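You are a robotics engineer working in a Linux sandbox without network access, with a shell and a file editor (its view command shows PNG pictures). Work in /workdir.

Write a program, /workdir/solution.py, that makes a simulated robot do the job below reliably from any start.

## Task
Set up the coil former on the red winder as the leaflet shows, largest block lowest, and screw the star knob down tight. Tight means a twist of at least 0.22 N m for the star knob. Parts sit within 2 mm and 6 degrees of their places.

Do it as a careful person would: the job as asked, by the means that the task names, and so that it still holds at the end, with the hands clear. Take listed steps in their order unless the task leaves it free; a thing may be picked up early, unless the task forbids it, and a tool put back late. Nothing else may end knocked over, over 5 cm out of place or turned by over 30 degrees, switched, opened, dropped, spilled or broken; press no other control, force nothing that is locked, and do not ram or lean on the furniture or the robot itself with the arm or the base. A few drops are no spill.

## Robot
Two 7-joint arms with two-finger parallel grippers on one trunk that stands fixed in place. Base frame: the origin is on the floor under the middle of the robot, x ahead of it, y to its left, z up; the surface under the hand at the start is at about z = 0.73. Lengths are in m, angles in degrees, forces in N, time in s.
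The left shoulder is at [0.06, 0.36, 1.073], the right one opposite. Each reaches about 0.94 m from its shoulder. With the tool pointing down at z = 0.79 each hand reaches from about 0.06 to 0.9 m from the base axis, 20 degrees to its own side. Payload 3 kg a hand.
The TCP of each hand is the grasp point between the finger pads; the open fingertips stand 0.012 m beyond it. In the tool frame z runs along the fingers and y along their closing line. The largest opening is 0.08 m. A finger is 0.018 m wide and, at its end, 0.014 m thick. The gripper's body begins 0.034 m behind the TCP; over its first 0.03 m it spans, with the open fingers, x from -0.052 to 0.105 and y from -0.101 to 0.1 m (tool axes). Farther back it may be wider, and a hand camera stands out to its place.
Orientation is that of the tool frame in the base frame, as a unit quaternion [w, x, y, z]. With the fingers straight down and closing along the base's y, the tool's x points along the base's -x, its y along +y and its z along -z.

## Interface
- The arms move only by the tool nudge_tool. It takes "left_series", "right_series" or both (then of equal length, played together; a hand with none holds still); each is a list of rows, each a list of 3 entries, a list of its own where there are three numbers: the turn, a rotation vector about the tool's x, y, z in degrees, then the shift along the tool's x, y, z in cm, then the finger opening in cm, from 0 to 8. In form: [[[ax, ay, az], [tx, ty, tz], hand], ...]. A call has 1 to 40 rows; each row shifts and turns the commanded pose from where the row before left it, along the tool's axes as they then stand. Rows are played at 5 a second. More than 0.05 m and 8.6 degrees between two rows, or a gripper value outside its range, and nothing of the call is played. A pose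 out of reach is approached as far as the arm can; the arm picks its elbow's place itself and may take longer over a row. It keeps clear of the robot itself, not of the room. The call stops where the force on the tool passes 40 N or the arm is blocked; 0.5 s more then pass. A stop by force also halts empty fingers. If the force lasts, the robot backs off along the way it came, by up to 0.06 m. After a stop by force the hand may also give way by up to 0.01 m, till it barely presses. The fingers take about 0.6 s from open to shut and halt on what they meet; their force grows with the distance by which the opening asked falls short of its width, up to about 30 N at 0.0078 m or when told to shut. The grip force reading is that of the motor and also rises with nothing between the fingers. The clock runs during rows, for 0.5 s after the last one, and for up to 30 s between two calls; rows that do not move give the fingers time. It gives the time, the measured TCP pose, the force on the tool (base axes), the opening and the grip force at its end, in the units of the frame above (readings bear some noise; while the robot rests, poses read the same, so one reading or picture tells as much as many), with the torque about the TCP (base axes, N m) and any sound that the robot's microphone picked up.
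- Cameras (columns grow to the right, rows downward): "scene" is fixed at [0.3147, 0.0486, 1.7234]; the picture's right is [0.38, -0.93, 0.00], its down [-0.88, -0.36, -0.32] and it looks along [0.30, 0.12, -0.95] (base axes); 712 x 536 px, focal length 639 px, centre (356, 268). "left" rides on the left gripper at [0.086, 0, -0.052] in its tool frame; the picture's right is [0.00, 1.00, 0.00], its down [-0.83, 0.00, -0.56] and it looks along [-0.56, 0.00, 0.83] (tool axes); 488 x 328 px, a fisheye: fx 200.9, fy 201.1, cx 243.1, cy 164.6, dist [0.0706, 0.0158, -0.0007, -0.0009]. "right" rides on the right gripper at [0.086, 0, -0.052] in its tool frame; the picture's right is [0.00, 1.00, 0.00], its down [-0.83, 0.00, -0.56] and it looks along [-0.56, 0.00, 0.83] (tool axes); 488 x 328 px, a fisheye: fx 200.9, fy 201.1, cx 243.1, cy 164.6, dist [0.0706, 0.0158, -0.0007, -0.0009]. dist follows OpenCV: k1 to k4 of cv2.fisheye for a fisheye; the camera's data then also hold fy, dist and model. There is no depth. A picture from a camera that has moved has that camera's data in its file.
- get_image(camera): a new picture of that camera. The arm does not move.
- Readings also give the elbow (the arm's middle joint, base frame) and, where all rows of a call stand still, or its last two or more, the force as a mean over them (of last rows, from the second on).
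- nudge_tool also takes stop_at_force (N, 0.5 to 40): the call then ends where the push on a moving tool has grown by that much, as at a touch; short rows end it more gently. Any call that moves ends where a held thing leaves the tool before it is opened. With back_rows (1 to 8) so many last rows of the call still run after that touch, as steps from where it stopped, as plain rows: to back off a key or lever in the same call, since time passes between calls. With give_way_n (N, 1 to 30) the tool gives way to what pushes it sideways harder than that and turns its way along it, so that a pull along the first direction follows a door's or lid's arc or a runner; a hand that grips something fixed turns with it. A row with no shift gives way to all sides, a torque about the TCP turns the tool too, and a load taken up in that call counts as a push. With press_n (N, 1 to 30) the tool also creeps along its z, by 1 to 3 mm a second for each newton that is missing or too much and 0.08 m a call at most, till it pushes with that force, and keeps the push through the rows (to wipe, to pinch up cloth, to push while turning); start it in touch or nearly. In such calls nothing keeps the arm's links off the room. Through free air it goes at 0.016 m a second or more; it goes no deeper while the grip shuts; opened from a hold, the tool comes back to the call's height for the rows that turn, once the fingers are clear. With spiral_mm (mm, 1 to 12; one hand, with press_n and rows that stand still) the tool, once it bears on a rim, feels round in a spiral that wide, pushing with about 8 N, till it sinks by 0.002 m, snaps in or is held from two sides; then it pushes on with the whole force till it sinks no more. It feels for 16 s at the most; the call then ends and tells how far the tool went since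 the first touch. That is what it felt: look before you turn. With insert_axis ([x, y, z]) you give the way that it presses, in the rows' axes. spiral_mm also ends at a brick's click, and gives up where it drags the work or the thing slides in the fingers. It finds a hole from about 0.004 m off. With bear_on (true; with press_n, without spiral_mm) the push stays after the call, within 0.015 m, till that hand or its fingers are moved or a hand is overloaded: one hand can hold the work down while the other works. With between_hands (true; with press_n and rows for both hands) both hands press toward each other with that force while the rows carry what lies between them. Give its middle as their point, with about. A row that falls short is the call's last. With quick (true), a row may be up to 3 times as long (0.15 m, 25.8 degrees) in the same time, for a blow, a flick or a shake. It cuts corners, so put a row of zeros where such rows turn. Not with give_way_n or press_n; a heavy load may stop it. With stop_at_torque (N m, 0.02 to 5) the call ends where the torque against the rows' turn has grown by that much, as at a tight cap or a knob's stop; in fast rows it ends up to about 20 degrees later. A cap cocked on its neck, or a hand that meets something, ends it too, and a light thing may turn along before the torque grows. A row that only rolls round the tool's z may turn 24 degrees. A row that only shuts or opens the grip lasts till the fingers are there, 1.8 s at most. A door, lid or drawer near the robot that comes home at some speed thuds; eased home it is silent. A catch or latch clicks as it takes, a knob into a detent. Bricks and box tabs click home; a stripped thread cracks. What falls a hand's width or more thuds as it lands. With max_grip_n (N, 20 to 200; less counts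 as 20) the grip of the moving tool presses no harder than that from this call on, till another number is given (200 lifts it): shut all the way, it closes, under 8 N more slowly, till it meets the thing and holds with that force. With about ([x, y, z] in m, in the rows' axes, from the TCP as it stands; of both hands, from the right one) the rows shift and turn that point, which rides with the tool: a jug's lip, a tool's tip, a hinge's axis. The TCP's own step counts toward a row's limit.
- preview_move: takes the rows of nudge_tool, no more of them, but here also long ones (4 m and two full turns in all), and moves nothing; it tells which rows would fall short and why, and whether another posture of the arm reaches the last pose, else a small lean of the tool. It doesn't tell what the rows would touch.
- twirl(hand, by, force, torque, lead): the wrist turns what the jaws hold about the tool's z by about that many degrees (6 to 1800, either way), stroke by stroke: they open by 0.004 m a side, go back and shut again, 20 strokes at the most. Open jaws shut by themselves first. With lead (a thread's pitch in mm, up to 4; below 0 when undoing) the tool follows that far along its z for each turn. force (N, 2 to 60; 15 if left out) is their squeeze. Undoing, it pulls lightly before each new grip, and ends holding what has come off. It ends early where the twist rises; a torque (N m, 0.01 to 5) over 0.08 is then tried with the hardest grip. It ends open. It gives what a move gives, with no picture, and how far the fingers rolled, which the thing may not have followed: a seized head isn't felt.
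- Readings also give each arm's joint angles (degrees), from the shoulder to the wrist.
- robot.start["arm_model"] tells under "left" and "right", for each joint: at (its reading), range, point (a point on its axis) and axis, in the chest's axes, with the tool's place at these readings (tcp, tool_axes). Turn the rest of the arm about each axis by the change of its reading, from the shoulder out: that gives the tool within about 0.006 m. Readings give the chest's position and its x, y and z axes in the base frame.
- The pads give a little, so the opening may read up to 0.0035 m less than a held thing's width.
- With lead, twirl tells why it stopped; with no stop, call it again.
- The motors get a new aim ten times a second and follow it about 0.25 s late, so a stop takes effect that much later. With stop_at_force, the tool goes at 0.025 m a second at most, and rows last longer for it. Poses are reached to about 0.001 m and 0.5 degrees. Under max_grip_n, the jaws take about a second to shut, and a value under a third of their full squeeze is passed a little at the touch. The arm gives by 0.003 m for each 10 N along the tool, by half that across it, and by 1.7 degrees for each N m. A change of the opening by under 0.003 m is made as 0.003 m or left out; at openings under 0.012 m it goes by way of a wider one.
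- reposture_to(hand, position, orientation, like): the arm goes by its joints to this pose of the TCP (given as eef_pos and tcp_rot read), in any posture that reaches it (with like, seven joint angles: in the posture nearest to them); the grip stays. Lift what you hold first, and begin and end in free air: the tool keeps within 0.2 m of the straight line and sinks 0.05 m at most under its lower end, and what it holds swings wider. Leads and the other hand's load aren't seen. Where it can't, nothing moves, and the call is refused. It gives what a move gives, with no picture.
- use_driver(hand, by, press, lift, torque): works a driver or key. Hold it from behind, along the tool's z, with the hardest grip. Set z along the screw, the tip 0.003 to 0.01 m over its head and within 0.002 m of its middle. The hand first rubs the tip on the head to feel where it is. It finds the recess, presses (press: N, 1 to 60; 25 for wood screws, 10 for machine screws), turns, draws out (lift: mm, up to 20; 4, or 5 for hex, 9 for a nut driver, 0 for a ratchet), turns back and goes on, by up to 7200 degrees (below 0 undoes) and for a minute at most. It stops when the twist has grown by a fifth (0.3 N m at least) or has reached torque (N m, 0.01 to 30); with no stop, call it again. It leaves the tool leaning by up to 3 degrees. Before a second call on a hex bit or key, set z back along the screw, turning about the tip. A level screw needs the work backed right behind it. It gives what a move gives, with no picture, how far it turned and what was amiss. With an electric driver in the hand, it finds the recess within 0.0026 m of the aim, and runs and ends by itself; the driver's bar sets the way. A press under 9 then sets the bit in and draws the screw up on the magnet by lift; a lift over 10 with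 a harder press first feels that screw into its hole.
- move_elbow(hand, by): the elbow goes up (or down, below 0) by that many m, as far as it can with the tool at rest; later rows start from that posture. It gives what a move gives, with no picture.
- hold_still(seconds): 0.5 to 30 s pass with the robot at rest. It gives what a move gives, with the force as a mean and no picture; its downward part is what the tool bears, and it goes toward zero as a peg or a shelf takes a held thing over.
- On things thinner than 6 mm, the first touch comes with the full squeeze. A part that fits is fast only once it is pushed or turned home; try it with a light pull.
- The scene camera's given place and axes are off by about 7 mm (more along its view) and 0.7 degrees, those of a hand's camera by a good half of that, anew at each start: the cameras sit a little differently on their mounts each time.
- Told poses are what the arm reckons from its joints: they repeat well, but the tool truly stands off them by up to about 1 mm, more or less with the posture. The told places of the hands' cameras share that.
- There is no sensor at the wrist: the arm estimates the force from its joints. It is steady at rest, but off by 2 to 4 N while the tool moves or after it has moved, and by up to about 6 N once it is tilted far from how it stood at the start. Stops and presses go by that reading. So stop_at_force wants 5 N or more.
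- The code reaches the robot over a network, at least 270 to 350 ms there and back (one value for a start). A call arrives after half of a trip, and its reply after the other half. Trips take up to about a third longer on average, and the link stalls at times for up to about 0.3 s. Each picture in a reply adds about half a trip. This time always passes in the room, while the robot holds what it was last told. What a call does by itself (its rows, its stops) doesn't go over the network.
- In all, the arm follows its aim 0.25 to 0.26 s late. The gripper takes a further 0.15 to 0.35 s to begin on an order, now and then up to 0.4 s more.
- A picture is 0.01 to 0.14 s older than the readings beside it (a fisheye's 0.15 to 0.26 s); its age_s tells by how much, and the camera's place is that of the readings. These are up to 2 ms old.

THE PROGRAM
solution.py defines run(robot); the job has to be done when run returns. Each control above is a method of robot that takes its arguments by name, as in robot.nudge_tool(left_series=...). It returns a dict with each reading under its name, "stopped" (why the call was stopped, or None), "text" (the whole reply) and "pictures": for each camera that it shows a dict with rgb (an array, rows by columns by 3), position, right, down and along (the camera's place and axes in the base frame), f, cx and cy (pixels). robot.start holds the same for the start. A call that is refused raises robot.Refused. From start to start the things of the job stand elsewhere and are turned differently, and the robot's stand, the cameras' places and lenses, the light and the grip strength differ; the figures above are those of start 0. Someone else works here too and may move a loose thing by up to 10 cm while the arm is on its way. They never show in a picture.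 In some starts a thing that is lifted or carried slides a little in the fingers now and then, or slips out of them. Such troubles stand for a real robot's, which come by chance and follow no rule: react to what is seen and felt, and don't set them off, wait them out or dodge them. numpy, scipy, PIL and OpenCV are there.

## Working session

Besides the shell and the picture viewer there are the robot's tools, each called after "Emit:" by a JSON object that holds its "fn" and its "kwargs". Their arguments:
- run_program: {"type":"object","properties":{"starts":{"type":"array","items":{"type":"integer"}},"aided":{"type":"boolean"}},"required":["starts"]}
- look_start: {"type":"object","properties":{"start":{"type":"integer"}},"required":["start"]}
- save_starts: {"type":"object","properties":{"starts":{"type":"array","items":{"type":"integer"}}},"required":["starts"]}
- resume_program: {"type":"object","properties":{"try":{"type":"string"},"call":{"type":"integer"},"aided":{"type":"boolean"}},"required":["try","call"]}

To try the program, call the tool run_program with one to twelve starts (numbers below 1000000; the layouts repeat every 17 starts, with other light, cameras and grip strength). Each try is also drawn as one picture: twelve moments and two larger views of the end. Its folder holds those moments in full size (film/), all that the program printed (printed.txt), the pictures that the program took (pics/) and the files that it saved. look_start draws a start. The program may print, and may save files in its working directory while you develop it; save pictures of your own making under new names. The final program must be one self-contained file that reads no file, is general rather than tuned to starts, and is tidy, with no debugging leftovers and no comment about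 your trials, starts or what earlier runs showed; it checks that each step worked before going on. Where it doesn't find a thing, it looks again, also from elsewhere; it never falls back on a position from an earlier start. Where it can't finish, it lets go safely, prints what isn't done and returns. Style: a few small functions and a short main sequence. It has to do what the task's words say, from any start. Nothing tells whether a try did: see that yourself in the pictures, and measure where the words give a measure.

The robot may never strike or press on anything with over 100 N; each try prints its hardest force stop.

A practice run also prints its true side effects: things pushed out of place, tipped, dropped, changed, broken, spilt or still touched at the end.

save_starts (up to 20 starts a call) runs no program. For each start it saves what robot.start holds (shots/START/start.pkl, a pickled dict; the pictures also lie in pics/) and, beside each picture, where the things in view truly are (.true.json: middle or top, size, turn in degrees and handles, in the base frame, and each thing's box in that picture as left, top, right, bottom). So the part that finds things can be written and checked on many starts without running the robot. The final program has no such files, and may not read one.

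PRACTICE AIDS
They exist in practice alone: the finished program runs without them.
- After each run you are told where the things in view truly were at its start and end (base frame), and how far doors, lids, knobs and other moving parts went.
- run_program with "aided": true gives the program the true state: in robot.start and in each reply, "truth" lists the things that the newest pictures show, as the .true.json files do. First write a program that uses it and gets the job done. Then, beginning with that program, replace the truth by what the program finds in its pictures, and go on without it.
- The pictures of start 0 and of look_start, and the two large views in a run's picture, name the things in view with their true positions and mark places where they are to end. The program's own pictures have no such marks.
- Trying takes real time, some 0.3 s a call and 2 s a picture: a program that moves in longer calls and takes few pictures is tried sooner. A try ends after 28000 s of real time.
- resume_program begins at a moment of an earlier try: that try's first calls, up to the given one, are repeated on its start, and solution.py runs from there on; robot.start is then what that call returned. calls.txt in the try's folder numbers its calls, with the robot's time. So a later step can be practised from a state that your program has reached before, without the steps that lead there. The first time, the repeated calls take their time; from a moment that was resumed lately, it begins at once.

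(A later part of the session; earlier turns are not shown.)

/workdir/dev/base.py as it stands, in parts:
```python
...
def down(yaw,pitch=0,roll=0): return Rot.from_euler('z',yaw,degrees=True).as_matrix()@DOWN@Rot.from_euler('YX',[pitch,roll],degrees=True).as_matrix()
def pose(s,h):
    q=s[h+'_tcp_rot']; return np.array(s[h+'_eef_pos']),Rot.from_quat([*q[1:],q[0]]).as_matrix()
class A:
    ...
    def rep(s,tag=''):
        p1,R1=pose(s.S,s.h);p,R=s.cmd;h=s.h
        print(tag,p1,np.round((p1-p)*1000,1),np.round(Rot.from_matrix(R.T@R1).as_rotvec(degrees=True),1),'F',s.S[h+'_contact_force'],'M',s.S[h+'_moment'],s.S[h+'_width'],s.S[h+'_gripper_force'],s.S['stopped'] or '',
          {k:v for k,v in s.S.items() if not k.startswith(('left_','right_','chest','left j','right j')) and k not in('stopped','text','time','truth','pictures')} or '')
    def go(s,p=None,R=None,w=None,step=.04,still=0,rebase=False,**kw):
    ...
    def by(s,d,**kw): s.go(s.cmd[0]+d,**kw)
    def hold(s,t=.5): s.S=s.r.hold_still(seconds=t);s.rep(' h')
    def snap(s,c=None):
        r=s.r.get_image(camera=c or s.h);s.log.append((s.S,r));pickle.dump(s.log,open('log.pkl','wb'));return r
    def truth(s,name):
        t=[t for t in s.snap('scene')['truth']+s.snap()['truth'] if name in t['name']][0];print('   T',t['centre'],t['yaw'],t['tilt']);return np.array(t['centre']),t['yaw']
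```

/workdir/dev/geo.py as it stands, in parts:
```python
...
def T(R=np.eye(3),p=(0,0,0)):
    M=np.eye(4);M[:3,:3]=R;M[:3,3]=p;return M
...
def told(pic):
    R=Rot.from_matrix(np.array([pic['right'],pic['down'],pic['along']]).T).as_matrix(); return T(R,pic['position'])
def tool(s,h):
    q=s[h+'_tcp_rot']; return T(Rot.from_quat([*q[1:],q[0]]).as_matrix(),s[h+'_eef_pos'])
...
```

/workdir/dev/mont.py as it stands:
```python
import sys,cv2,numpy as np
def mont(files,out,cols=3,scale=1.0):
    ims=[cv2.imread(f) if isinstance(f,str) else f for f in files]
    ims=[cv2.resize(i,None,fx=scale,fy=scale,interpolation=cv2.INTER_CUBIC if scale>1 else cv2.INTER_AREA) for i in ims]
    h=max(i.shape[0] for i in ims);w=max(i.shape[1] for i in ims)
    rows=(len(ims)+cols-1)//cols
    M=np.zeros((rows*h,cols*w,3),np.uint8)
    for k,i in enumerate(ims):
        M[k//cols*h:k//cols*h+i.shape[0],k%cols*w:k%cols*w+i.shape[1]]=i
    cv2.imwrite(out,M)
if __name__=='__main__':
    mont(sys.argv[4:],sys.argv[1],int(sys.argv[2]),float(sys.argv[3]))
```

View /workdir/dev/m1.png

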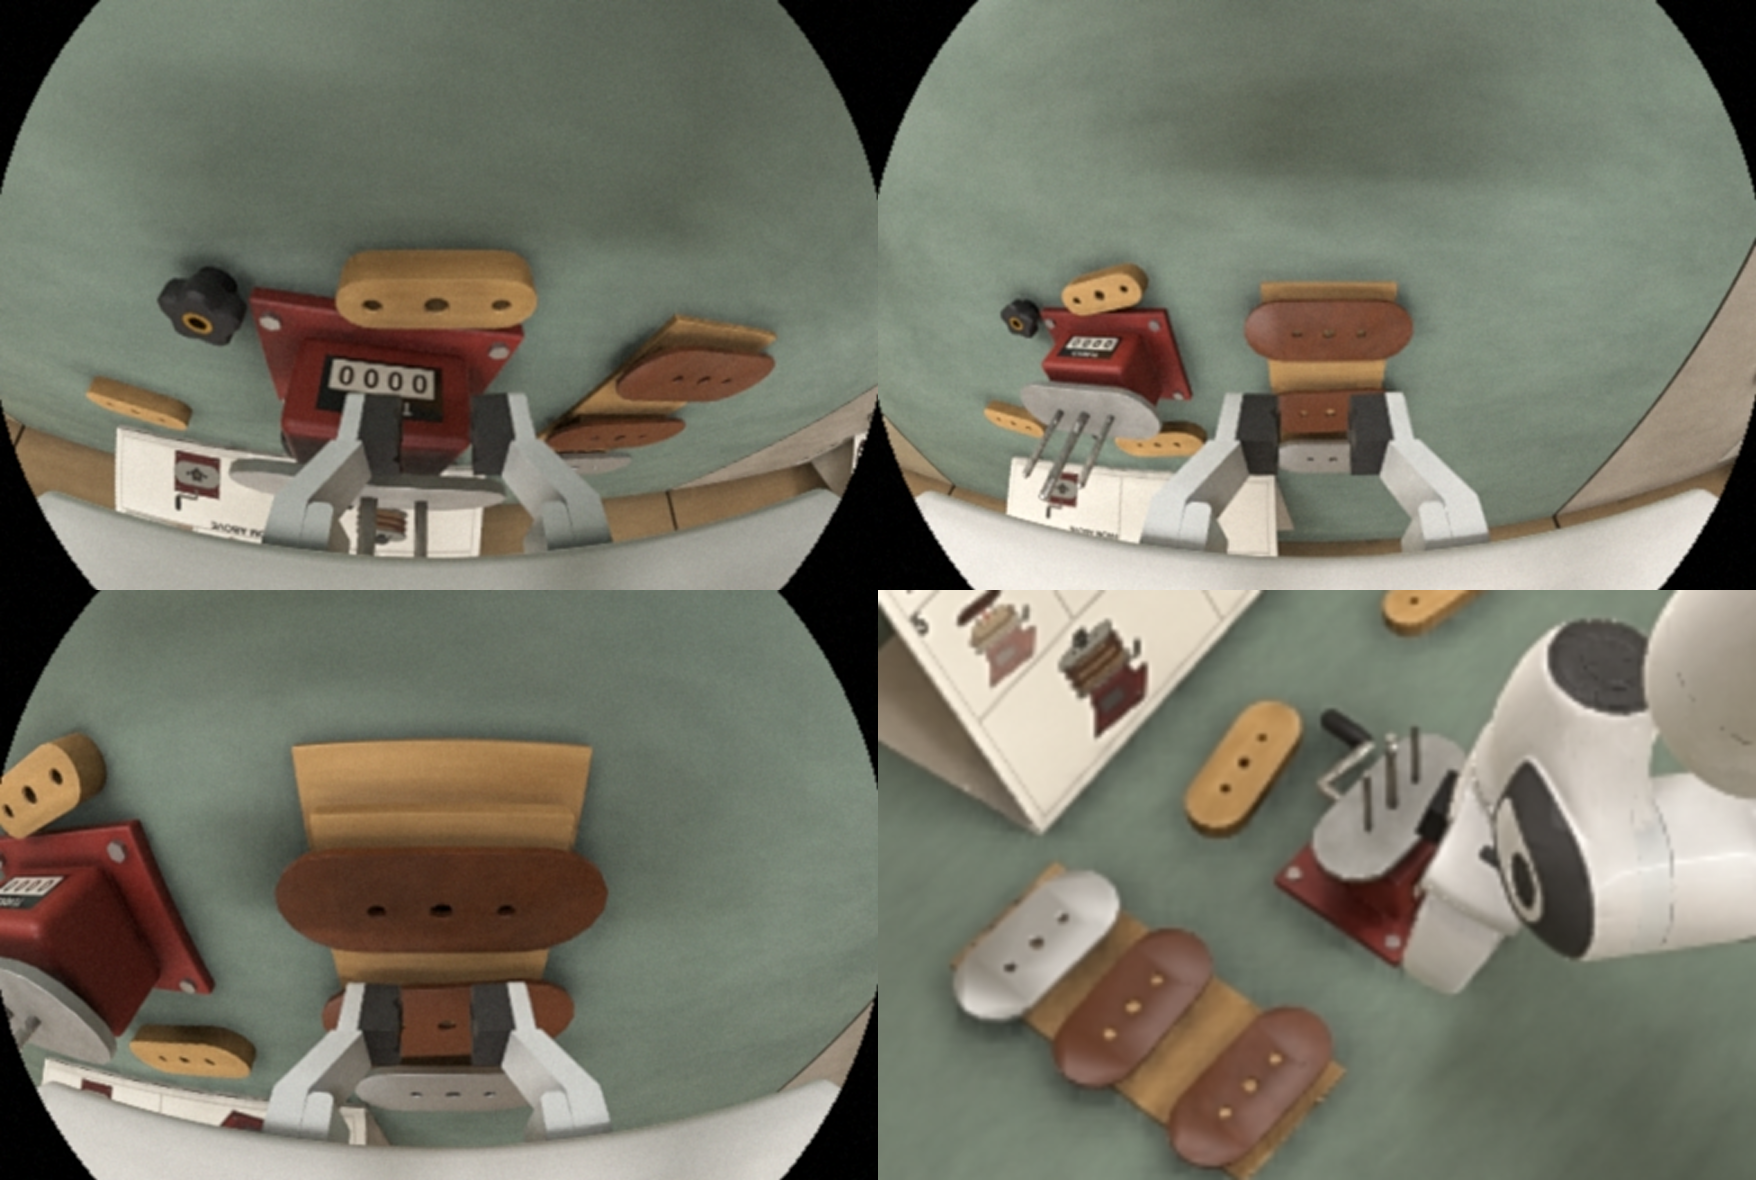

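```bash
cd /workdir; python3 - <<'E'
s=open('dev/base.py').read()
s=s.replace("s.S['stopped'] or ''","(s.S['stopped'] or '')[:75]").replace("'left j','right j'","'left j','right j','stop'")
open('dev/base.py','w').write(s)
E
cat dev/base.py - > solution.py <<'E'
def run(robot):
    a=A(robot)
    W=np.array([.6304,.2208,0]);R=down(-90);B=np.array([.0004,.0008,0])
    def pick(p,yaw,z,w):
        p=np.array([*p,0])+B
        a.go(p+[0,0,.93],down(yaw),w);a.go(p+[0,0,z+.04]);a.snap();a.go(p+[0,0,z],step=.01,still=2);a.snap()
        a.go(w=0,still=2);a.snap();a.go(p+[0,0,.93]);a.go(W+[0,0,.93],R);a.hold();a.snap()
    def probe(below,offs):
        z=.8745+below
        for d in offs:
            print('offset',d)
            a.go(W+[d[0]/1000,d[1]/1000,z+.003],step=.01,still=2);
            if d==(0,0): a.snap()
            a.by([0,0,-.011],step=.001,stop_at_force=6);a.by([0,0,z+.003-a.cmd[0][2]],step=.004)
    def put(below,seat,w):
        print('put')
        a.go(W+[0,0,.8745+below+.003],step=.01,still=2);a.snap()
        a.by([0,0,-.025],step=.001,stop_at_force=8);a.snap()
        a.go(W+[0,0,seat+below-.002],step=.003,stop_at_force=8);a.snap()
        a.go(w=w,still=2);a.snap();a.go(W+[0,0,.93]);a.hold();a.snap()
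    pick((.525,.168),59,.7505,6.5)
    probe(.0205,[(0,0),(1,0),(-1,0),(1.5,0),(-1.5,0),(2,0),(-2,0),(3,0)])
    put(.0205,.801,7.5)
    pick((.585,.407),-93,.752,8)
    probe(.008,[(0,0),(1,0),(-1,0),(2,0),(-2,0)])
    put(.008,.817,7.5)
E
```

```text
(no output)
```

Emit:
{"fn": "run_program", "kwargs": {"starts": [0], "aided": true}}

```text
start 0: the program ran to its end; ended at 125 s after 85 calls; force stops 0; side effects: none; picture: runs/005_start0/film.png
truly, at the start (base frame, m): large former block middle [0.525, 0.168, 0.738], turned 59.0 degrees; divider plate middle [0.585, 0.407, 0.746], turned -93.0 degrees; medium former block middle [0.611, -0.022, 0.738], turned 86.0 degrees; divider plate middle [0.68, 0.41, 0.746], turned -90.0 degrees; small former block middle [0.768, 0.176, 0.738], turned 43.0 degrees; cheek plate middle [0.77, 0.41, 0.747], turned -90.0 degrees; star knob middle [0.691, -0.051, 0.741], turned 172.0 degrees
truly, at the end (base frame, m): divider plate middle [0.63, 0.221, 0.82], turned -90.0 degrees; medium former block middle [0.611, -0.022, 0.738], turned 86.0 degrees; divider plate middle [0.68, 0.41, 0.746], turned -90.0 degrees; small former block middle [0.768, 0.176, 0.738], turned 43.0 degrees; cheek plate middle [0.77, 0.41, 0.747], turned -90.0 degrees; star knob middle [0.691, -0.051, 0.741], turned 172.0 degrees; leaflet middle [0.95, 0.16, 0.863], turned -86.0 degrees
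uch as w 
go [0.6308 0.2216 0.8855] [ 0.   0.2 -0. ] [0. 0. 0.] F [1.0, -1.1, -0.7] M [0.16, 0.07, -0.07] 0.0573 30.0  
offset (1, 0)
go [0.6312 0.2205 0.8853] [-0.2 -0.3 -0.2] [0. 0. 0.] F [1.0, -0.8, -0.5] M [0.14, 0.09, -0.09] 0.0573 29.8  
go [0.6308 0.2212 0.8827] [-0.6  0.4  8.2] [0. 0. 0.] F [1.0, -0.3, 0.0] M [0.17, 0.09, -0.03] 0.0573 29.7 stopped in row 8 (left hand): the force on the tool changed by as much as w 
go [0.6312 0.221  0.8863] [ 0.4 -0.2  0.8] [0. 0. 0.] F [1.7, -0.4, 0.0] M [0.09, 0.15, -0.06] 0.0573 30.3  
offset (-1, 0)
go [0.6301 0.2208 0.8859] [0.7 0.  0.4] [0. 0. 0.] F [1.9, -0.6, -0.1] M [0.07, 0.18, 0.02] 0.0573 29.8  
go [0.6303 0.2217 0.8823] [0.9 0.9 7.8] [0. 0. 0.] F [1.8, -0.4, 0.4] M [0.15, 0.18, 0.1] 0.0573 29.8 stopped in row 8 (left hand): the force on the tool changed by as much as w 
go [0.6299 0.2201 0.8849] [-0.4 -1.6 -0.6] [0. 0. 0.] F [1.6, -1.0, -0.5] M [0.12, 0.15, 0.11] 0.0573 29.8  
offset (2, 0)
go [0.6321 0.2199 0.885 ] [-0.3 -0.9 -0.5] [0. 0. 0.] F [1.1, -1.5, -0.9] M [0.17, 0.08, 0.08] 0.0573 29.7  
go [0.6326 0.2193 0.8837] [ 0.2 -1.5  9.2] [0. 0. 0.] F [1.3, -1.3, -0.7] M [0.1, 0.02, 0.05] 0.0573 30.0 stopped in row 7 (left hand): the force on the tool changed by as much as w 
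go [0.6326 0.2194 0.8857] [0.  0.1 0.2] [0. 0. 0.] F [1.7, -0.7, -1.0] M [0.12, 0.11, 0.02] 0.0573 29.8  
offset (-2, 0)
go [0.6284 0.221  0.8852] [ 0.   0.2 -0.3] [0. 0. 0.] F [1.8, -0.6, -0.3] M [0.2, 0.14, 0.08] 0.0573 30.1  
go [0.6288 0.2212 0.8829] [0.4 0.4 8.4] [-0.2 -0.1 -0. ] F [2.8, 0.8, 1.0] M [0.08, 0.16, 0.06] 0.0573 29.9 stopped in row 9 (left hand): the force on the tool changed by as much as w 
go [0.6277 0.2211 0.8846] [-1.1 -0.1 -0.9] [0.1 0.1 0. ] F [1.2, 0.3, 0.2] M [0.08, 0.16, 0.06] 0.0573 29.6  
put
go [0.6296 0.2204 0.8849] [-0.8 -0.4 -0.6] [0. 0. 0.] F [0.9, 0.6, 0.4] M [0.05, 0.22, 0.06] 0.0573 30.2  
go [0.6301 0.2216 0.8591] [-0.3  0.8 -1.4] [ 0.   0.2 -0.2] F [0.0, 3.3, 1.5] M [0.09, 0.05, 0.04] 0.0573 29.6  
go [0.63   0.2218 0.842 ] [-0.4  1.  19. ] [0. 0. 0.] F [1.3, 1.6, 1.7] M [0.11, 0.07, 0.17] 0.0573 29.8 stopped in row 8 (left hand): the force on the tool changed by as much as w 
go [0.6302 0.2208 0.842 ] [ 0.2 -1.   0. ] [0. 0. 0.] F [0.8, 0.3, 1.5] M [0.1, 0.04, 0.19] 0.0753 0.0  
go [0.6294 0.2199 0.9296] [-1.  -0.9 -0.4] [0. 0. 0.] F [0.4, 0.4, -1.3] M [0.13, 0.13, 0.11] 0.0753 0.1  
 h [0.6295 0.2198 0.9296] [-0.9 -1.  -0.4] [0. 0. 0.] F [0.3, 0.3, -1.1] M [0.13, 0.1, 0.11] 0.0753 0.0
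```

```bash
cd /workdir; head -72 $(ls -d runs/* | tail -1)/printed.txt | sed -E 's/ M \[[^]]*\]//' | cut -c1-135
```

```text
go [0.5255 0.1684 0.9295] [ 0.1 -0.4 -0.5] [-0.1  0.1  0. ] F [0.7, -0.9, 1.5] 0.0651 0.1  
go [0.5257 0.1685 0.7903] [ 0.3 -0.3 -0.2] [-0.1  0.2  0. ] F [1.2, -1.0, 0.1] 0.0651 0.0  
go [0.5255 0.1692 0.7506] [0.1 0.4 0.1] [-0.1  0.1  0. ] F [-0.5, -1.1, 0.4] 0.0651 0.0  
go [0.5255 0.1692 0.7505] [0.1 0.4 0. ] [-0.1  0.1  0. ] F [-0.3, -1.2, 0.4] 0.0437 30.0  
go [0.5251 0.169  0.9296] [-0.3  0.2 -0.4] [-0.1  0.1  0. ] F [0.5, -1.0, -1.5] 0.0437 30.3  
go [0.6308 0.2203 0.9298] [ 0.4 -0.5 -0.2] [ 0.1 -0.1  0. ] F [0.8, 0.0, -1.0] 0.0437 29.9  
 h [0.6309 0.2207 0.9298] [ 0.5 -0.1 -0.2] [ 0.1 -0.1 -0.1] F [0.8, -0.3, -1.1] 0.0437 30.2  
offset (0, 0)
go [0.6306 0.2209 0.8979] [ 0.2  0.1 -0.1] [ 0.1 -0.1 -0.1] F [0.7, 0.5, 0.2] 0.0437 30.3  
go [0.6306 0.2196 0.8952] [ 0.2 -1.2  8.2] [ 0.1 -0.1 -0.1] F [0.5, -0.1, 1.5] 0.0437 30.5 stopped in row 7 (left hand): the force on t
go [0.6306 0.2206 0.8978] [ 0.   1.  -0.2] [0. 0. 0.] F [0.8, 0.8, 0.0] 0.0437 30.3  
offset (1, 0)
go [0.6316 0.2218 0.8978] [ 0.2  1.  -0.2] [0. 0. 0.] F [1.3, 0.8, 0.1] 0.0437 30.0  
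go [0.6314 0.2219 0.8968] [0.  1.1 9.8] [0. 0. 0.] F [0.9, 1.2, 1.1] 0.0437 29.6 stopped in row 6 (left hand): the force on the tool ch
go [0.6313 0.2218 0.8973] [-0.1 -0.1 -0.7] [0. 0. 0.] F [1.0, 1.3, 0.4] 0.0437 30.0  
offset (-1, 0)
go [0.6296 0.221  0.8972] [ 0.2  0.2 -0.8] [0. 0. 0.] F [1.4, 1.6, 0.2] 0.0437 30.0  
go [0.6295 0.2209 0.8965] [0.1 0.1 9.5] [0. 0. 0.] F [1.6, 1.4, 0.5] 0.0437 30.0 stopped in row 3 (left hand): the force on the tool ch
go [0.6293 0.2209 0.8976] [-0.2  0.  -0.4] [0. 0. 0.] F [1.5, 1.6, -0.2] 0.0437 30.6  
offset (1.5, 0)
go [0.6318 0.2208 0.8976] [-0.1  0.  -0.4] [0. 0. 0.] F [1.8, 1.3, 0.2] 0.0437 30.2  
go [0.6316 0.2208 0.8967] [-0.3  0.   9.7] [0. 0. 0.] F [1.4, 1.4, 0.7] 0.0437 30.1 stopped in row 7 (left hand): the force on the tool
go [0.6316 0.2208 0.8973] [ 0.   0.  -0.7] [0. 0. 0.] F [1.4, 1.5, -0.5] 0.0437 29.5  
offset (-1.5, 0)
go [0.6297 0.2209 0.8976] [ 0.8  0.1 -0.4] [0. 0. 0.] F [1.7, 1.4, -0.7] 0.0437 30.2  
go [0.6297 0.2211 0.8965] [0.8 0.3 9.5] [0. 0. 0.] F [1.8, 1.6, 0.3] 0.0437 30.1 stopped in row 3 (left hand): the force on the tool ch
go [0.6293 0.2209 0.8977] [-0.4 -0.2 -0.3] [0. 0. 0.] F [1.9, 1.6, -0.7] 0.0437 30.1  
offset (2, 0)
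go [0.6319 0.2204 0.8976] [-0.5 -0.4 -0.4] [0. 0. 0.] F [0.9, 1.1, -1.1] 0.0437 30.7  
go [0.6321 0.2204 0.8968] [-0.3 -0.4  9.8] [0. 0. 0.] F [0.9, 0.9, -0.8] 0.0437 30.3 stopped in row 6 (left hand): the force on the too
go [0.6322 0.2205 0.8973] [ 0.1  0.1 -0.7] [0. 0. 0.] F [1.0, 0.8, -1.2] 0.0437 29.7  
offset (-2, 0)
go [0.6288 0.221  0.8973] [ 0.4  0.2 -0.7] [0. 0. 0.] F [0.5, -0.3, -0.9] 0.0437 30.0  
go [0.6286 0.2209 0.8967] [0.2 0.1 9.7] [0. 0. 0.] F [0.1, 0.1, -0.3] 0.0437 29.7 stopped in row 5 (left hand): the force on the tool c
go [0.6286 0.221  0.8975] [ 0.   0.1 -0.5] [0. 0. 0.] F [0.2, -0.2, -1.3] 0.0437 30.0  
offset (3, 0)
go [0.6323 0.2208 0.8972] [-1.1  0.  -0.8] [0. 0. 0.] F [0.5, -0.1, -1.0] 0.0437 29.7  
go [0.6327 0.2209 0.8967] [-0.7  0.1  9.7] [0. 0. 0.] F [0.4, -0.3, 0.1] 0.0437 29.8 stopped in row 5 (left hand): the force on the too
go [0.6325 0.2208 0.8974] [-0.2 -0.1 -0.6] [0. 0. 0.] F [0.1, -0.3, -0.3] 0.0437 30.0  
put
go [0.6308 0.2207 0.8982] [ 0.4 -0.1  0.2] [0. 0. 0.] F [0.6, 0.2, -0.6] 0.0437 30.6  
go [0.6305 0.2198 0.8955] [ 0.1 -1.  22.5] [ 0.  -0.   0.1] F [-0.6, -0.6, -0.6] 0.0437 30.0 stopped in row 8 (left hand): the force on
go [0.6305 0.2199 0.8956] [ 0.1 -0.9 76.1] [-0.   0.  -0.1] F [-0.2, -1.7, -0.7] 0.0437 30.2 stopped in row 3 (left hand): the force on
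go [0.6303 0.2206 0.8954] [-0.2  0.7 -0.2] [0. 0. 0.] F [0.0, -1.0, -1.2] 0.0747 0.0  
go [0.6303 0.2223 0.9294] [-0.1  1.5 -0.6] [0. 0. 0.] F [-0.6, -0.2, -0.5] 0.0747 0.0  
 h [0.6304 0.2218 0.9295] [ 0.   1.  -0.5] [0. 0. 0.] F [-0.4, -0.5, -0.1] 0.0747 0.1  
go [0.586  0.4093 0.9295] [ 0.6  1.5 -0.5] [-0.3 -0.2  0.3] F [0.7, -1.1, 0.1] 0.0797 0.0  
go [0.5868 0.4086 0.7915] [ 1.4  0.8 -0.5] [-0.2  0.1  0.2] F [0.5, 0.2, -0.1] 0.0797 0.1  
go [0.5868 0.409  0.752 ] [1.4 1.2 0. ] [-0.2  0.1  0.2] F [0.9, -1.3, -0.3] 0.0797 0.1  
go [0.5868 0.409  0.7519] [ 1.4  1.2 -0.1] [-0.2  0.1  0.2] F [0.8, -1.3, -0.4] 0.0573 30.3  
go [0.586  0.4084 0.9295] [ 0.6  0.6 -0.5] [-0.2  0.   0.2] F [1.0, -0.5, 0.1] 0.0573 29.5  
go [0.6306 0.2212 0.9285] [ 0.2  0.4 -1.5] [0.1 0.2 0.3] F [0.9, -0.6, -0.8] 0.0573 29.9  
 h [0.6305 0.2213 0.9294] [ 0.1  0.5 -0.6] [0.1 0.2 0.3] F [0.7, -0.8, -1.2] 0.0573 29.6  
offset (0, 0)
go [0.6309 0.2213 0.8844] [ 0.5  0.5 -1.1] [0.1 0.2 0.3] F [0.1, -0.7, 0.1] 0.0573 29.6  
go [0.6308 0.2214 0.8824] [0.4 0.6 7.9] [0.1 0.2 0.3] F [0.2, -0.1, 1.1] 0.0573 30.1 stopped in row 7 (left hand): the force on the too
go [0.6308 0.2216 0.8855] [ 0.   0.2 -0. ] [0. 0. 0.] F [1.0, -1.1, -0.7] 0.0573 30.0  
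offset (1, 0)
go [0.6312 0.2205 0.8853] [-0.2 -0.3 -0.2] [0. 0. 0.] F [1.0, -0.8, -0.5] 0.0573 29.8  
go [0.6308 0.2212 0.8827] [-0.6  0.4  8.2] [0. 0. 0.] F [1.0, -0.3, 0.0] 0.0573 29.7 stopped in row 8 (left hand): the force on the too
go [0.6312 0.221  0.8863] [ 0.4 -0.2  0.8] [0. 0. 0.] F [1.7, -0.4, 0.0] 0.0573 30.3  
offset (-1, 0)
go [0.6301 0.2208 0.8859] [0.7 0.  0.4] [0. 0. 0.] F [1.9, -0.6, -0.1] 0.0573 29.8  
go [0.6303 0.2217 0.8823] [0.9 0.9 7.8] [0. 0. 0.] F [1.8, -0.4, 0.4] 0.0573 29.8 stopped in row 8 (left hand): the force on the tool c
go [0.6299 0.2201 0.8849] [-0.4 -1.6 -0.6] [0. 0. 0.] F [1.6, -1.0, -0.5] 0.0573 29.8  
offset (2, 0)
go [0.6321 0.2199 0.885 ] [-0.3 -0.9 -0.5] [0. 0. 0.] F [1.1, -1.5, -0.9] 0.0573 29.7  
go [0.6326 0.2193 0.8837] [ 0.2 -1.5  9.2] [0. 0. 0.] F [1.3, -1.3, -0.7] 0.0573 30.0 stopped in row 7 (left hand): the force on the to
go [0.6326 0.2194 0.8857] [0.  0.1 0.2] [0. 0. 0.] F [1.7, -0.7, -1.0] 0.0573 29.8  
offset (-2, 0)
go [0.6284 0.221  0.8852] [ 0.   0.2 -0.3] [0. 0. 0.] F [1.8, -0.6, -0.3] 0.0573 30.1  
go [0.6288 0.2212 0.8829] [0.4 0.4 8.4] [-0.2 -0.1 -0. ] F [2.8, 0.8, 1.0] 0.0573 29.9 stopped in row 9 (left hand): the force on the t
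```

```bash
cd /workdir; R=$(ls -d runs/* | tail -1); F=($(ls $R/pics/*left.png)); echo ${#F[@]}; python3 dev/mont.py dev/m1.png 3 1.3 ${F[2]} ${F[4]} ${F[7]} ${F[9]} ${F[10]} ${F[12]} ${F[14]} ${F[17]} ${F[20]}
```

```text
21
```

View /workdir/dev/m1.png

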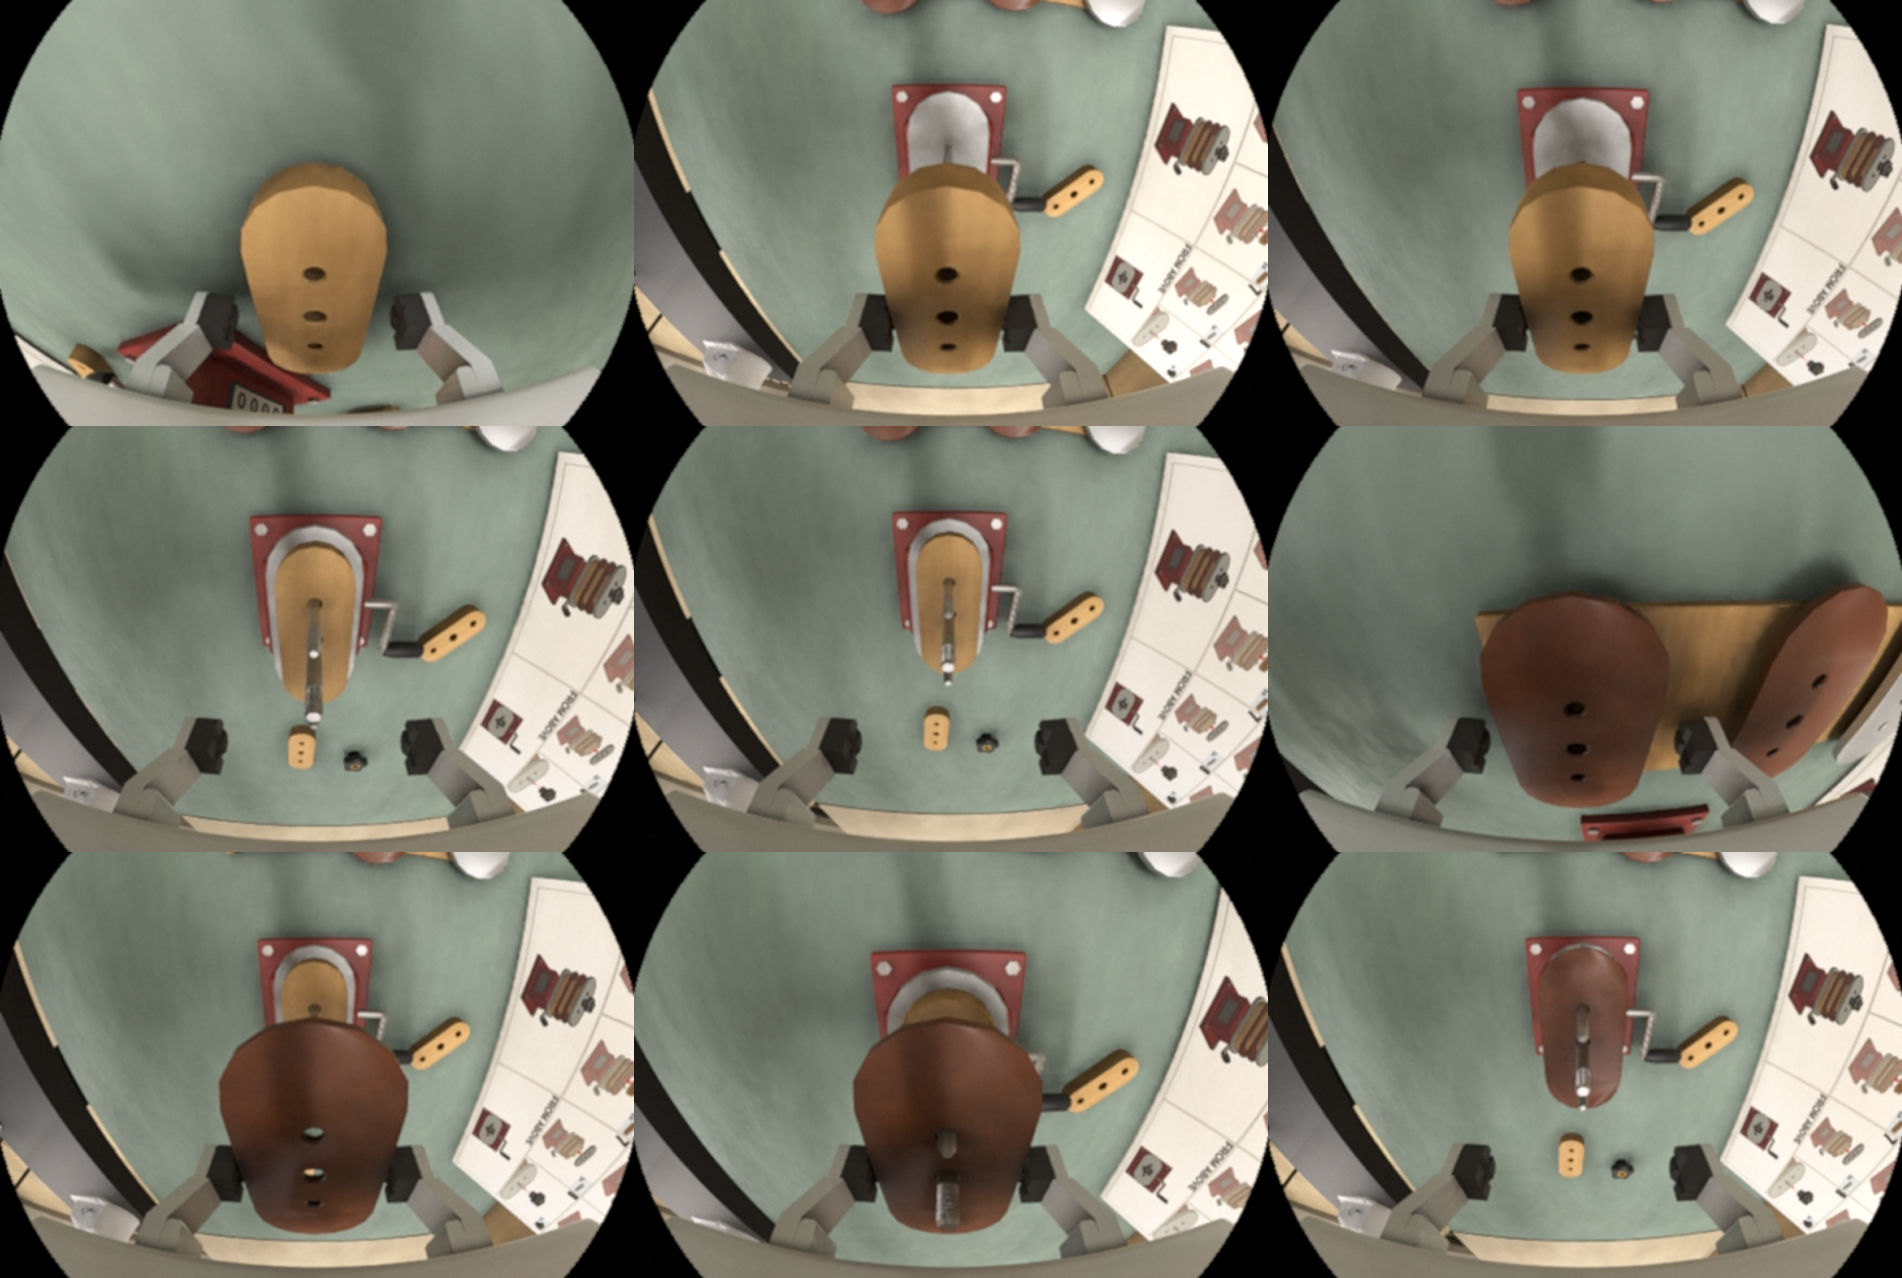

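```bash
cd /workdir/dev; cat > t5.py <<'E'
from geo import *
np.set_printoptions(precision=2,suppress=True,linewidth=150)
A=[]
for f in ['003_start0','005_start0','004_start1']:
    L=[l for l in pickle.load(open(f'../runs/{f}/log.pkl','rb')) if 'left' in l[1]['pictures']]
    M=[np.linalg.inv(tool(s,'left'))@told(r['pictures']['left']) for s,r in L]
    A+=M
    print(np.array([m[:3,3]*1000 for m in M]).T[:,:21])
print(np.mean(A,0)*1000)
E
python3 t5.py; cd ..
cat dev/base.py - > solution.py <<'E'
def run(robot):
    a=A(robot)
    W=np.array([.6304,.2208,0]);R=down(-90);B=np.array([.0004,.0008,0])
    def pick(p,yaw,z,w):
        rep=a.rep;a.rep=lambda t:0
        p=np.array([*p,0])+B
        a.go(p+[0,0,.93],down(yaw),w);a.go(p+[0,0,z+.06]);a.snap();a.go(p+[0,0,z],step=.01,still=2);a.snap()
        a.go(w=0,still=2);a.snap();a.go(p+[0,0,.93]);a.go(W+[0,0,.93],R);a.rep=rep
    def put(below,seat,w,d,sp,pn=8):
        print('put',d,sp)
        a.go(W+[d[0]/1e3,d[1]/1e3,.8745+below+.004],step=.01,still=2);a.snap()
        t=a.S['time'];a.go(still=4,press_n=pn,spiral_mm=sp);print(a.S['time']-t);a.snap()
        a.by([0,0,seat+below-.002-a.cmd[0][2]],step=.003,stop_at_force=8);a.snap()
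        a.go(w=w,still=2);a.snap();a.go(W+[0,0,.93]);a.snap()
    pick((.525,.168),59,.7505,6.5)
    put(.0205,.801,7.5,(1,0),2)
    pick((.585,.407),-93,.752,8)
    put(.008,.817,7.5,(-1,0),2)
    pick((.611,-.022),-94,.7505,6.5)
    put(.0205,.821,7.5,(0,1),3)
    pick((.68,.41),-90,.752,8)
    put(.008,.837,7.5,(0,0),1)
    pick((.768,.176),43,.7505,4.5)
    put(.0205,.841,7.5,(0,0),2)
    pick((.77,.41),-90,.752,8)
    put(.008,.857,7.5,(0,0),2)
    pick((.691,-.051),172-180-72,.753,6)
    a.go(W+[0,0,.8745+.023+.004],step=.01,still=2);a.snap()
E
```

```text
[[ 86.4   86.5   86.17  86.07  85.98  86.    86.88  86.79  86.79  86.84  86.2   86.41  86.4   86.39  86.39  86.31  86.1   86.77  87.    86.85  86.7 ]
 [  0.47   0.1    0.13   0.1   -0.48  -0.22   0.3    0.     0.3    0.33   0.13   0.11   0.29   0.5    0.2    0.2    0.4    0.07  -0.15   0.19  -0.15]
 [-51.8  -51.6  -51.33 -51.48 -51.27 -51.5  -51.72 -51.31 -51.41 -51.62 -51.35 -51.45 -51.43 -51.75 -51.95 -51.58 -51.63 -51.68 -51.6  -51.55 -51.6 ]]
[[ 85.93  86.17  86.08  86.73  86.83  86.63  87.03  86.73  86.83  86.73  86.88  86.7   86.7   87.02  86.92  86.95  86.79  86.55  86.75  86.85]
 [  0.46  -0.02   0.03   0.15   0.05   0.05   0.33   0.25   0.15   0.05  -0.27   0.04   0.04   0.04   0.04   0.25   0.1   -0.04  -0.04   0.15]
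 [-51.4  -51.65 -51.65 -51.42 -51.52 -51.22 -51.52 -51.42 -51.52 -51.42 -51.37 -51.57 -51.57 -51.33 -51.93 -51.65 -51.51 -51.66 -51.75 -51.45]]
[[ 86.65  86.48  85.9   86.4   86.4   85.7 ]
 [  0.21  -0.3   -0.78  -0.7   -0.6   -0.5 ]
 [-51.3  -51.41 -51.73 -52.07 -52.07 -52.1 ]]
[[  -1.45 -826.9  -562.34   86.54]
 [1000.     -1.53   -0.32    0.04]
 [  -0.59 -562.34  826.9   -51.57]
 [   0.      0.      0.   1000.  ]]
```

Emit:
{"fn": "run_program", "kwargs": {"starts": [0], "aided": true}}

```text
start 0: the program ran to its end; ended at 230 s after 125 calls; force stops 0; side effects: none; picture: runs/006_start0/film.png
truly, at the start (base frame, m): large former block middle [0.525, 0.168, 0.738], turned 59.0 degrees; divider plate middle [0.585, 0.407, 0.746], turned -93.0 degrees; medium former block middle [0.611, -0.022, 0.738], turned 86.0 degrees; divider plate middle [0.68, 0.41, 0.746], turned -90.0 degrees; small former block middle [0.768, 0.176, 0.738], turned 43.0 degrees; cheek plate middle [0.77, 0.41, 0.747], turned -90.0 degrees; star knob middle [0.691, -0.051, 0.741], turned 172.0 degrees
truly, at the end (base frame, m): large former block middle [0.63, 0.221, 0.81], turned -91.0 degrees; divider plate middle [0.63, 0.221, 0.82], turned -91.0 degrees; medium former block middle [0.611, -0.022, 0.738], turned 86.0 degrees; divider plate middle [0.63, 0.221, 0.824], turned -91.0 degrees; cheek plate middle [0.63, 0.221, 0.845], turned -90.0 degrees; star knob middle [0.691, -0.051, 0.741], turned 172.0 degrees; leaflet middle [0.95, 0.16, 0.863], turned -86.0 degrees
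[ 0.1  0.4 -0.5] F [0.1, -0.2, -0.8] M [-0.01, -0.06, -0.1] 0.0753 0.1  
go [0.6305 0.2239 0.9259] [ 0.1  3.1 -4.1] [ 0.1  0.6 -0.6] F [0.9, 0.0, -0.3] M [0.09, 0.1, 0.01] 0.0753 0.1  
put (0, 0) 1
go [0.6305 0.2235 0.8826] [ 0.1  2.7 -3.9] [-0.   0.3 -0.6] F [0.6, 1.0, -1.2] M [0.04, 0.16, 0.11] 0.0573 29.2  
go [0.6303 0.2256 0.8421] [ -0.1   4.8 -44.4] [-0.6  0.1 -0.2] F [1.3, 0.1, 0.8] M [0.0, 0.21, 0.07] 0.0573 30.0 stopped in row 5 (left hand): it sank and bears again, or is held from two  {'the left tool went since the first touch': [-0.0005, 0.0015, -0.0396]}
5.799999999999997
go [0.6301 0.2257 0.8428] [-0.2  0.1 -0.2] [0. 0. 0.] F [1.8, -0.1, -0.5] M [0.05, 0.24, 0.02] 0.0573 29.9  
go [0.6301 0.2257 0.8429] [-0.2  0.1 -0.1] [0. 0. 0.] F [1.9, -0.2, 0.0] M [0.05, 0.26, 0.02] 0.0753 0.0  
go [0.6298 0.2208 0.9292] [-0.6  0.  -0.8] [0. 0. 0.] F [0.7, -1.5, -0.8] M [0.27, 0.0, 0.01] 0.0753 0.0  
put (0, 0) 2
go [0.6302 0.221  0.8992] [-0.2  0.2  0.2] [-0.   0.2 -0.2] F [0.1, -0.4, -0.8] M [0.09, -0.1, 0.17] 0.0276 29.5  
go [0.6297 0.22   0.8461] [ -0.7  -0.8 -52.9] [-0.5 -0.   0. ] F [1.9, -1.6, -1.0] M [0.2, 0.03, 0.17] 0.0276 29.8 stopped in row 5 (left hand): it sank and bears again, or is held from two  {'the left tool went since the first touch': [-0.0005, -0.0001, 0.0]}
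11.299999999999983
go [0.6295 0.2197 0.8597] [-0.2 -0.3  0.2] [0. 0. 0.] F [-0.1, -1.2, -0.3] M [0.16, -0.07, 0.06] 0.0276 30.0  
go [0.6295 0.2196 0.8597] [-0.2 -0.4  0.2] [0. 0. 0.] F [-0.2, -1.1, 0.1] M [0.15, -0.05, 0.09] 0.075 0.1  
go [0.6303 0.2204 0.9303] [-0.1 -0.4  0.3] [0. 0. 0.] F [0.2, -0.2, -0.5] M [-0.06, 0.12, 0.02] 0.075 0.1  
put (0, 0) 2
go [0.6299 0.2205 0.8863] [-0.5 -0.3 -0.2] [ 0.  -0.2  0. ] F [0.6, -0.6, -2.4] M [0.12, 0.05, 0.19] 0.0573 29.5  
go [0.6297 0.2211 0.8561] [ -0.7   0.3 -30.4] [-0.4 -0.1 -0.6] F [1.6, -1.2, 0.5] M [0.26, -0.05, 0.04] 0.0573 29.2 stopped in row 5 (left hand): it sank and bears again, or is held from two  {'the left tool went since the first touch': [-0.0005, 0.0005, -0.0003]}
12.699999999999989
go [0.6299 0.2211 0.8632] [0.2 0.  0.2] [0. 0. 0.] F [1.4, -0.5, -1.7] M [0.1, -0.15, -0.05] 0.0573 29.3  
go [0.6299 0.2211 0.8631] [0.2 0.  0.1] [0. 0. 0.] F [0.5, -0.3, -0.5] M [0.13, -0.14, -0.04] 0.0753 0.0  
go [0.6297 0.221  0.93  ] [-0.7  0.2  0. ] [0. 0. 0.] F [0.2, -0.2, -1.1] M [0.04, -0.12, 0.17] 0.0753 0.1  
go [0.6267 0.2808 0.9017] [-3.7 60.   0.2] [-0.2 -0.   1.9] F [-0.1, -0.7, -1.4] M [0.18, -0.11, -0.01] 0.0 22.7
```

```bash
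cd /workdir; head -24 $(ls -d runs/* | tail -1)/printed.txt | sed -E 's/ M \[[^]]*\]//' | cut -c1-335
```

```text
put (1, 0) 2
go [0.6313 0.2207 0.8988] [-0.1 -0.1 -0.2] [ 0.  -0.2 -0.3] F [0.9, -1.5, 0.0] 0.0434 29.3  
go [0.6303 0.2193 0.8421] [ -1.1  -1.5 -56.9] [ 0.  -0.2  0.3] F [0.4, -1.0, 1.5] 0.0434 28.8 stopped in row 5 (left hand): it sank and bears again, or is held from two  {'the left tool went since the first touch': [-0.001, -0.001, -0.0559]}
6.5
go [0.6304 0.2193 0.8421] [ 0.1  0.  22.6] [0. 0. 0.] F [-0.2, -0.4, 0.5] 0.0434 28.5 stopped in row 2 (left hand): the force on the tool changed by as much as w 
go [0.6304 0.2193 0.8421] [0. 0. 0.] [0. 0. 0.] F [0.1, -0.5, 0.4] 0.0753 0.1  
go [0.6299 0.2203 0.9297] [-0.5 -0.5 -0.3] [0. 0. 0.] F [1.3, 0.0, -1.2] 0.0753 0.0  
put (-1, 0) 2
go [0.6296 0.2208 0.8865] [ 0.2  0.  -0. ] [-0.3 -0.   0.1] F [3.5, -1.6, 1.8] 0.057 29.3  
go [0.6301 0.2202 0.842 ] [  0.7  -0.6 -44.5] [-0.2 -0.1  0.2] F [-1.0, -1.2, 3.4] 0.057 28.8 stopped in row 5 (left hand): it sank and bears again, or is held from two  {'the left tool went since the first touch': [0.0, -0.0003, 0.0]}
8.100000000000001
go [0.6304 0.2202 0.842 ] [ 0.3  0.  19. ] [-0.2  0.  -0.1] F [-0.2, -1.5, 0.9] 0.057 28.7 stopped in row 3 (left hand): the force on the tool changed by as much as w 
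go [0.6305 0.2202 0.842 ] [0.1 0.  0. ] [0. 0. 0.] F [-0.3, -1.6, 1.2] 0.075 0.0  
go [0.6298 0.2211 0.9292] [-0.6  0.3 -0.8] [-0.   0.  -0.1] F [0.6, -1.4, -0.9] 0.075 0.0  
put (0, 1) 3
go [0.6302 0.2826 0.8984] [-0.2 60.8 -0.6] [-0.2 -0.1 -1.1] F [1.1, -0.6, -0.4] 0.0 22.3  
go [0.6268 0.2854 0.8342] [ -3.6  63.6 -64.8] [-0.1 -0.4 -1.1] F [0.4, -7.3, 6.8] 0.0 21.8  {'the left tool went since the first touch': [-0.0037, 0.0027, -0.0001]}
21.700000000000003
go [0.6268 0.2889 0.8364] [ 0.   3.5 -3.1] [ 0.2  0.4 -0.5] F [0.1, -0.1, -0.9] 0.0 22.1  
go [0.6269 0.2887 0.8365] [ 0.1  3.3 -3. ] [ 0.1  0.4 -0.5] F [0.1, -0.2, -0.8] 0.0753 0.1  
go [0.6305 0.2239 0.9259] [ 0.1  3.1 -4.1] [ 0.1  0.6 -0.6] F [0.9, 0.0, -0.3] 0.0753 0.1  
put (0, 0) 1
go [0.6305 0.2235 0.8826] [ 0.1  2.7 -3.9] [-0.   0.3 -0.6] F [0.6, 1.0, -1.2] 0.0573 29.2  
go [0.6303 0.2256 0.8421] [ -0.1   4.8 -44.4] [-0.6  0.1 -0.2] F [1.3, 0.1, 0.8] 0.0573 30.0 stopped in row 5 (left hand): it sank and bears again, or is held from two  {'the left tool went since the first touch': [-0.0005, 0.0015, -0.0396]}
```

```bash
cd /workdir; python3 - <<'E'
s=open('solution.py').read()
s=s.replace("    a=A(robot)\n","    A(robot,'right').go([.35,-.5,1.05]);a=A(robot)\n")
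s=s.replace("a.go(W+[d[0]/1e3,d[1]/1e3,.8745+below+.004],step=.01,still=2);a.snap()","a.go(W+[d[0]/1e3,d[1]/1e3,.925],step=.01,still=2);a.snap()")
s=s.replace("        a.by([0,0,seat+below-.002-a.cmd[0][2]],step=.003,stop_at_force=8);a.snap()\n","        rep=a.rep;a.rep=lambda t:0\n")
s=s.replace("a.go(W+[0,0,.93]);a.snap()\n","a.go(W+[0,0,.93],rebase=True);a.snap();a.rep=rep\n")
open('solution.py','w').write(s)
E
```

```text
(no output)
```

Emit:
{"fn": "run_program", "kwargs": {"starts": [0], "aided": true}}

```text
start 0: the program ran to its end; ended at 218 s after 114 calls; force stops 0; side effects: fo knob is still touched; picture: runs/007_start0/film.png
truly, at the start (base frame, m): large former block middle [0.525, 0.168, 0.738], turned 59.0 degrees; divider plate middle [0.585, 0.407, 0.746], turned -93.0 degrees; medium former block middle [0.611, -0.022, 0.738], turned 86.0 degrees; divider plate middle [0.68, 0.41, 0.746], turned -90.0 degrees; small former block middle [0.768, 0.176, 0.738], turned 43.0 degrees; cheek plate middle [0.77, 0.41, 0.747], turned -90.0 degrees; star knob middle [0.691, -0.051, 0.741], turned 172.0 degrees
truly, at the end (base frame, m): large former block middle [0.63, 0.22, 0.81], turned -90.0 degrees; divider plate middle [0.63, 0.221, 0.82], turned -90.0 degrees; medium former block middle [0.63, 0.221, 0.83], turned 90.0 degrees; divider plate middle [0.63, 0.22, 0.84], turned -90.0 degrees; small former block middle [0.63, 0.22, 0.85], turned -90.0 degrees; cheek plate middle [0.63, 0.22, 0.861], turned -90.0 degrees; star knob middle [0.63, 0.22, 0.887], turned 162.0 degrees; leaflet middle [0.95, 0.16, 0.863], turned -86.0 degrees
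go [ 0.3493 -0.4999  1.0493] [-0.7  0.1 -0.7] [-0.2 -0.2 -0.1] F [1.7, 1.2, -0.1] M [-0.19, 0.07, 0.13] 0.08 0.2  
put (1, 0) 2
go [0.6318 0.2211 0.9254] [0.4 0.3 0.4] [-0.2 -0.1  0.1] F [0.5, -0.1, 0.4] M [0.02, 0.09, 0.14] 0.0434 29.2  
go [0.6298 0.2193 0.8452] [ -1.6  -1.5 -79.8] [-0.2 -0.1  0.1] F [1.1, 0.3, 0.7] M [0.01, 0.08, 0.08] 0.0434 29.0  {'the left tool went since the first touch': [-0.0018, -0.001, -0.0533]}
11.399999999999999
put (-1, 0) 2
go [0.6287 0.2208 0.9249] [-0.7  0.  -0.1] [0.1 0.1 0.1] F [1.6, 0.0, -0.5] M [-0.03, -0.02, 0.1] 0.0573 30.1  
go [0.6297 0.2206 0.8444] [  0.3  -0.2 -80.6] [ 0.   0.  -0.2] F [2.0, -0.2, 1.4] M [0.21, 0.01, 0.16] 0.0573 30.3  
13.399999999999999
put (0, 1) 3
go [0.6298 0.2222 0.9253] [-0.6  0.4  0.3] [-0.2 -0.  -0.1] F [0.8, -2.1, -0.1] M [0.25, 0.0, 0.14] 0.0353 29.1  
go [0.6295 0.2215 0.8458] [ -0.9  -0.3 -79.2] [-0.1 -0.1 -0.1] F [2.6, -2.5, 3.7] M [0.04, 0.19, 0.1] 0.0353 28.8  
13.400000000000006
put (0, 0) 1
go [0.6307 0.2202 0.9246] [ 0.3 -0.6 -0.4] [0.1 0.1 0.1] F [0.9, 0.3, 0.8] M [0.07, -0.06, 0.19] 0.0573 29.7  
go [0.6305 0.2206 0.846 ] [  0.1  -0.2 -79. ] [0.2 0.1 0.1] F [-0.6, -0.7, 3.8] M [0.32, 0.03, 0.2] 0.0573 29.5  
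13.399999999999991
put (0, 0) 2
go [0.6304 0.2202 0.9244] [ 0.  -0.6 -0.6] [-0.5 -0.  -0.4] F [1.1, -0.8, -0.1] M [0.16, -0.04, 0.2] 0.0273 29.2  
go [0.6296 0.2197 0.8649] [ -0.8  -1.1 -60.1] [-0.9  0.1  0. ] F [1.2, -2.6, -0.5] M [0.32, -0.11, 0.09] 0.0273 29.4 stopped in row 5 (left hand): it sank and bears again, or is held from two  {'the left tool went since the first touch': [-0.0007, -0.0001, 0.0]}
9.899999999999977
put (0, 0) 2
go [0.6304 0.2209 0.9249] [ 0.   0.1 -0.1] [ 0.  -0.2  0.2] F [-0.8, 0.8, -0.4] M [-0.01, -0.01, 0.11] 0.0577 29.7  
go [0.6298 0.2211 0.8655] [ -0.6   0.3 -59.5] [-0.5 -0.3  0. ] F [1.7, -1.7, -0.1] M [0.11, 0.0, 0.28] 0.0577 30.0 stopped in row 5 (left hand): it sank and bears again, or is held from two  {'the left tool went since the first touch': [-0.0007, 0.0003, 0.0]}
10.100000000000023
go [0.6298 0.2208 0.9017] [-0.6  0.   0.2] [-0.   0.2 -0.2] F [-0.2, -0.3, 0.3] M [0.1, -0.09, 0.13] 0.0347 29.7
```

```bash
cd /workdir; cat dev/base.py - > solution.py <<'E'
def run(robot):
    a=A(robot);a.w=0
    a.snap()
    a.go(still=4,press_n=8,spiral_mm=2);print(a.S['stopped']);a.truth('knob')
    for by in [-180,-720,-1800,-1800,-200]:
        t=a.S['time']
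        a.S=robot.twirl(hand='left',by=-by,force=15,torque=0.4,lead=1.25)
        print(a.S['time']-t,a.S['stopped'],a.S['left_joint angles'][6]);a.rep();a.truth('knob')
        if a.S['stopped']: break
    a.cmd=pose(a.S,'left');a.go(w=6);a.by([0,0,.05]);a.truth('knob')
E
```

```text
(no output)
```

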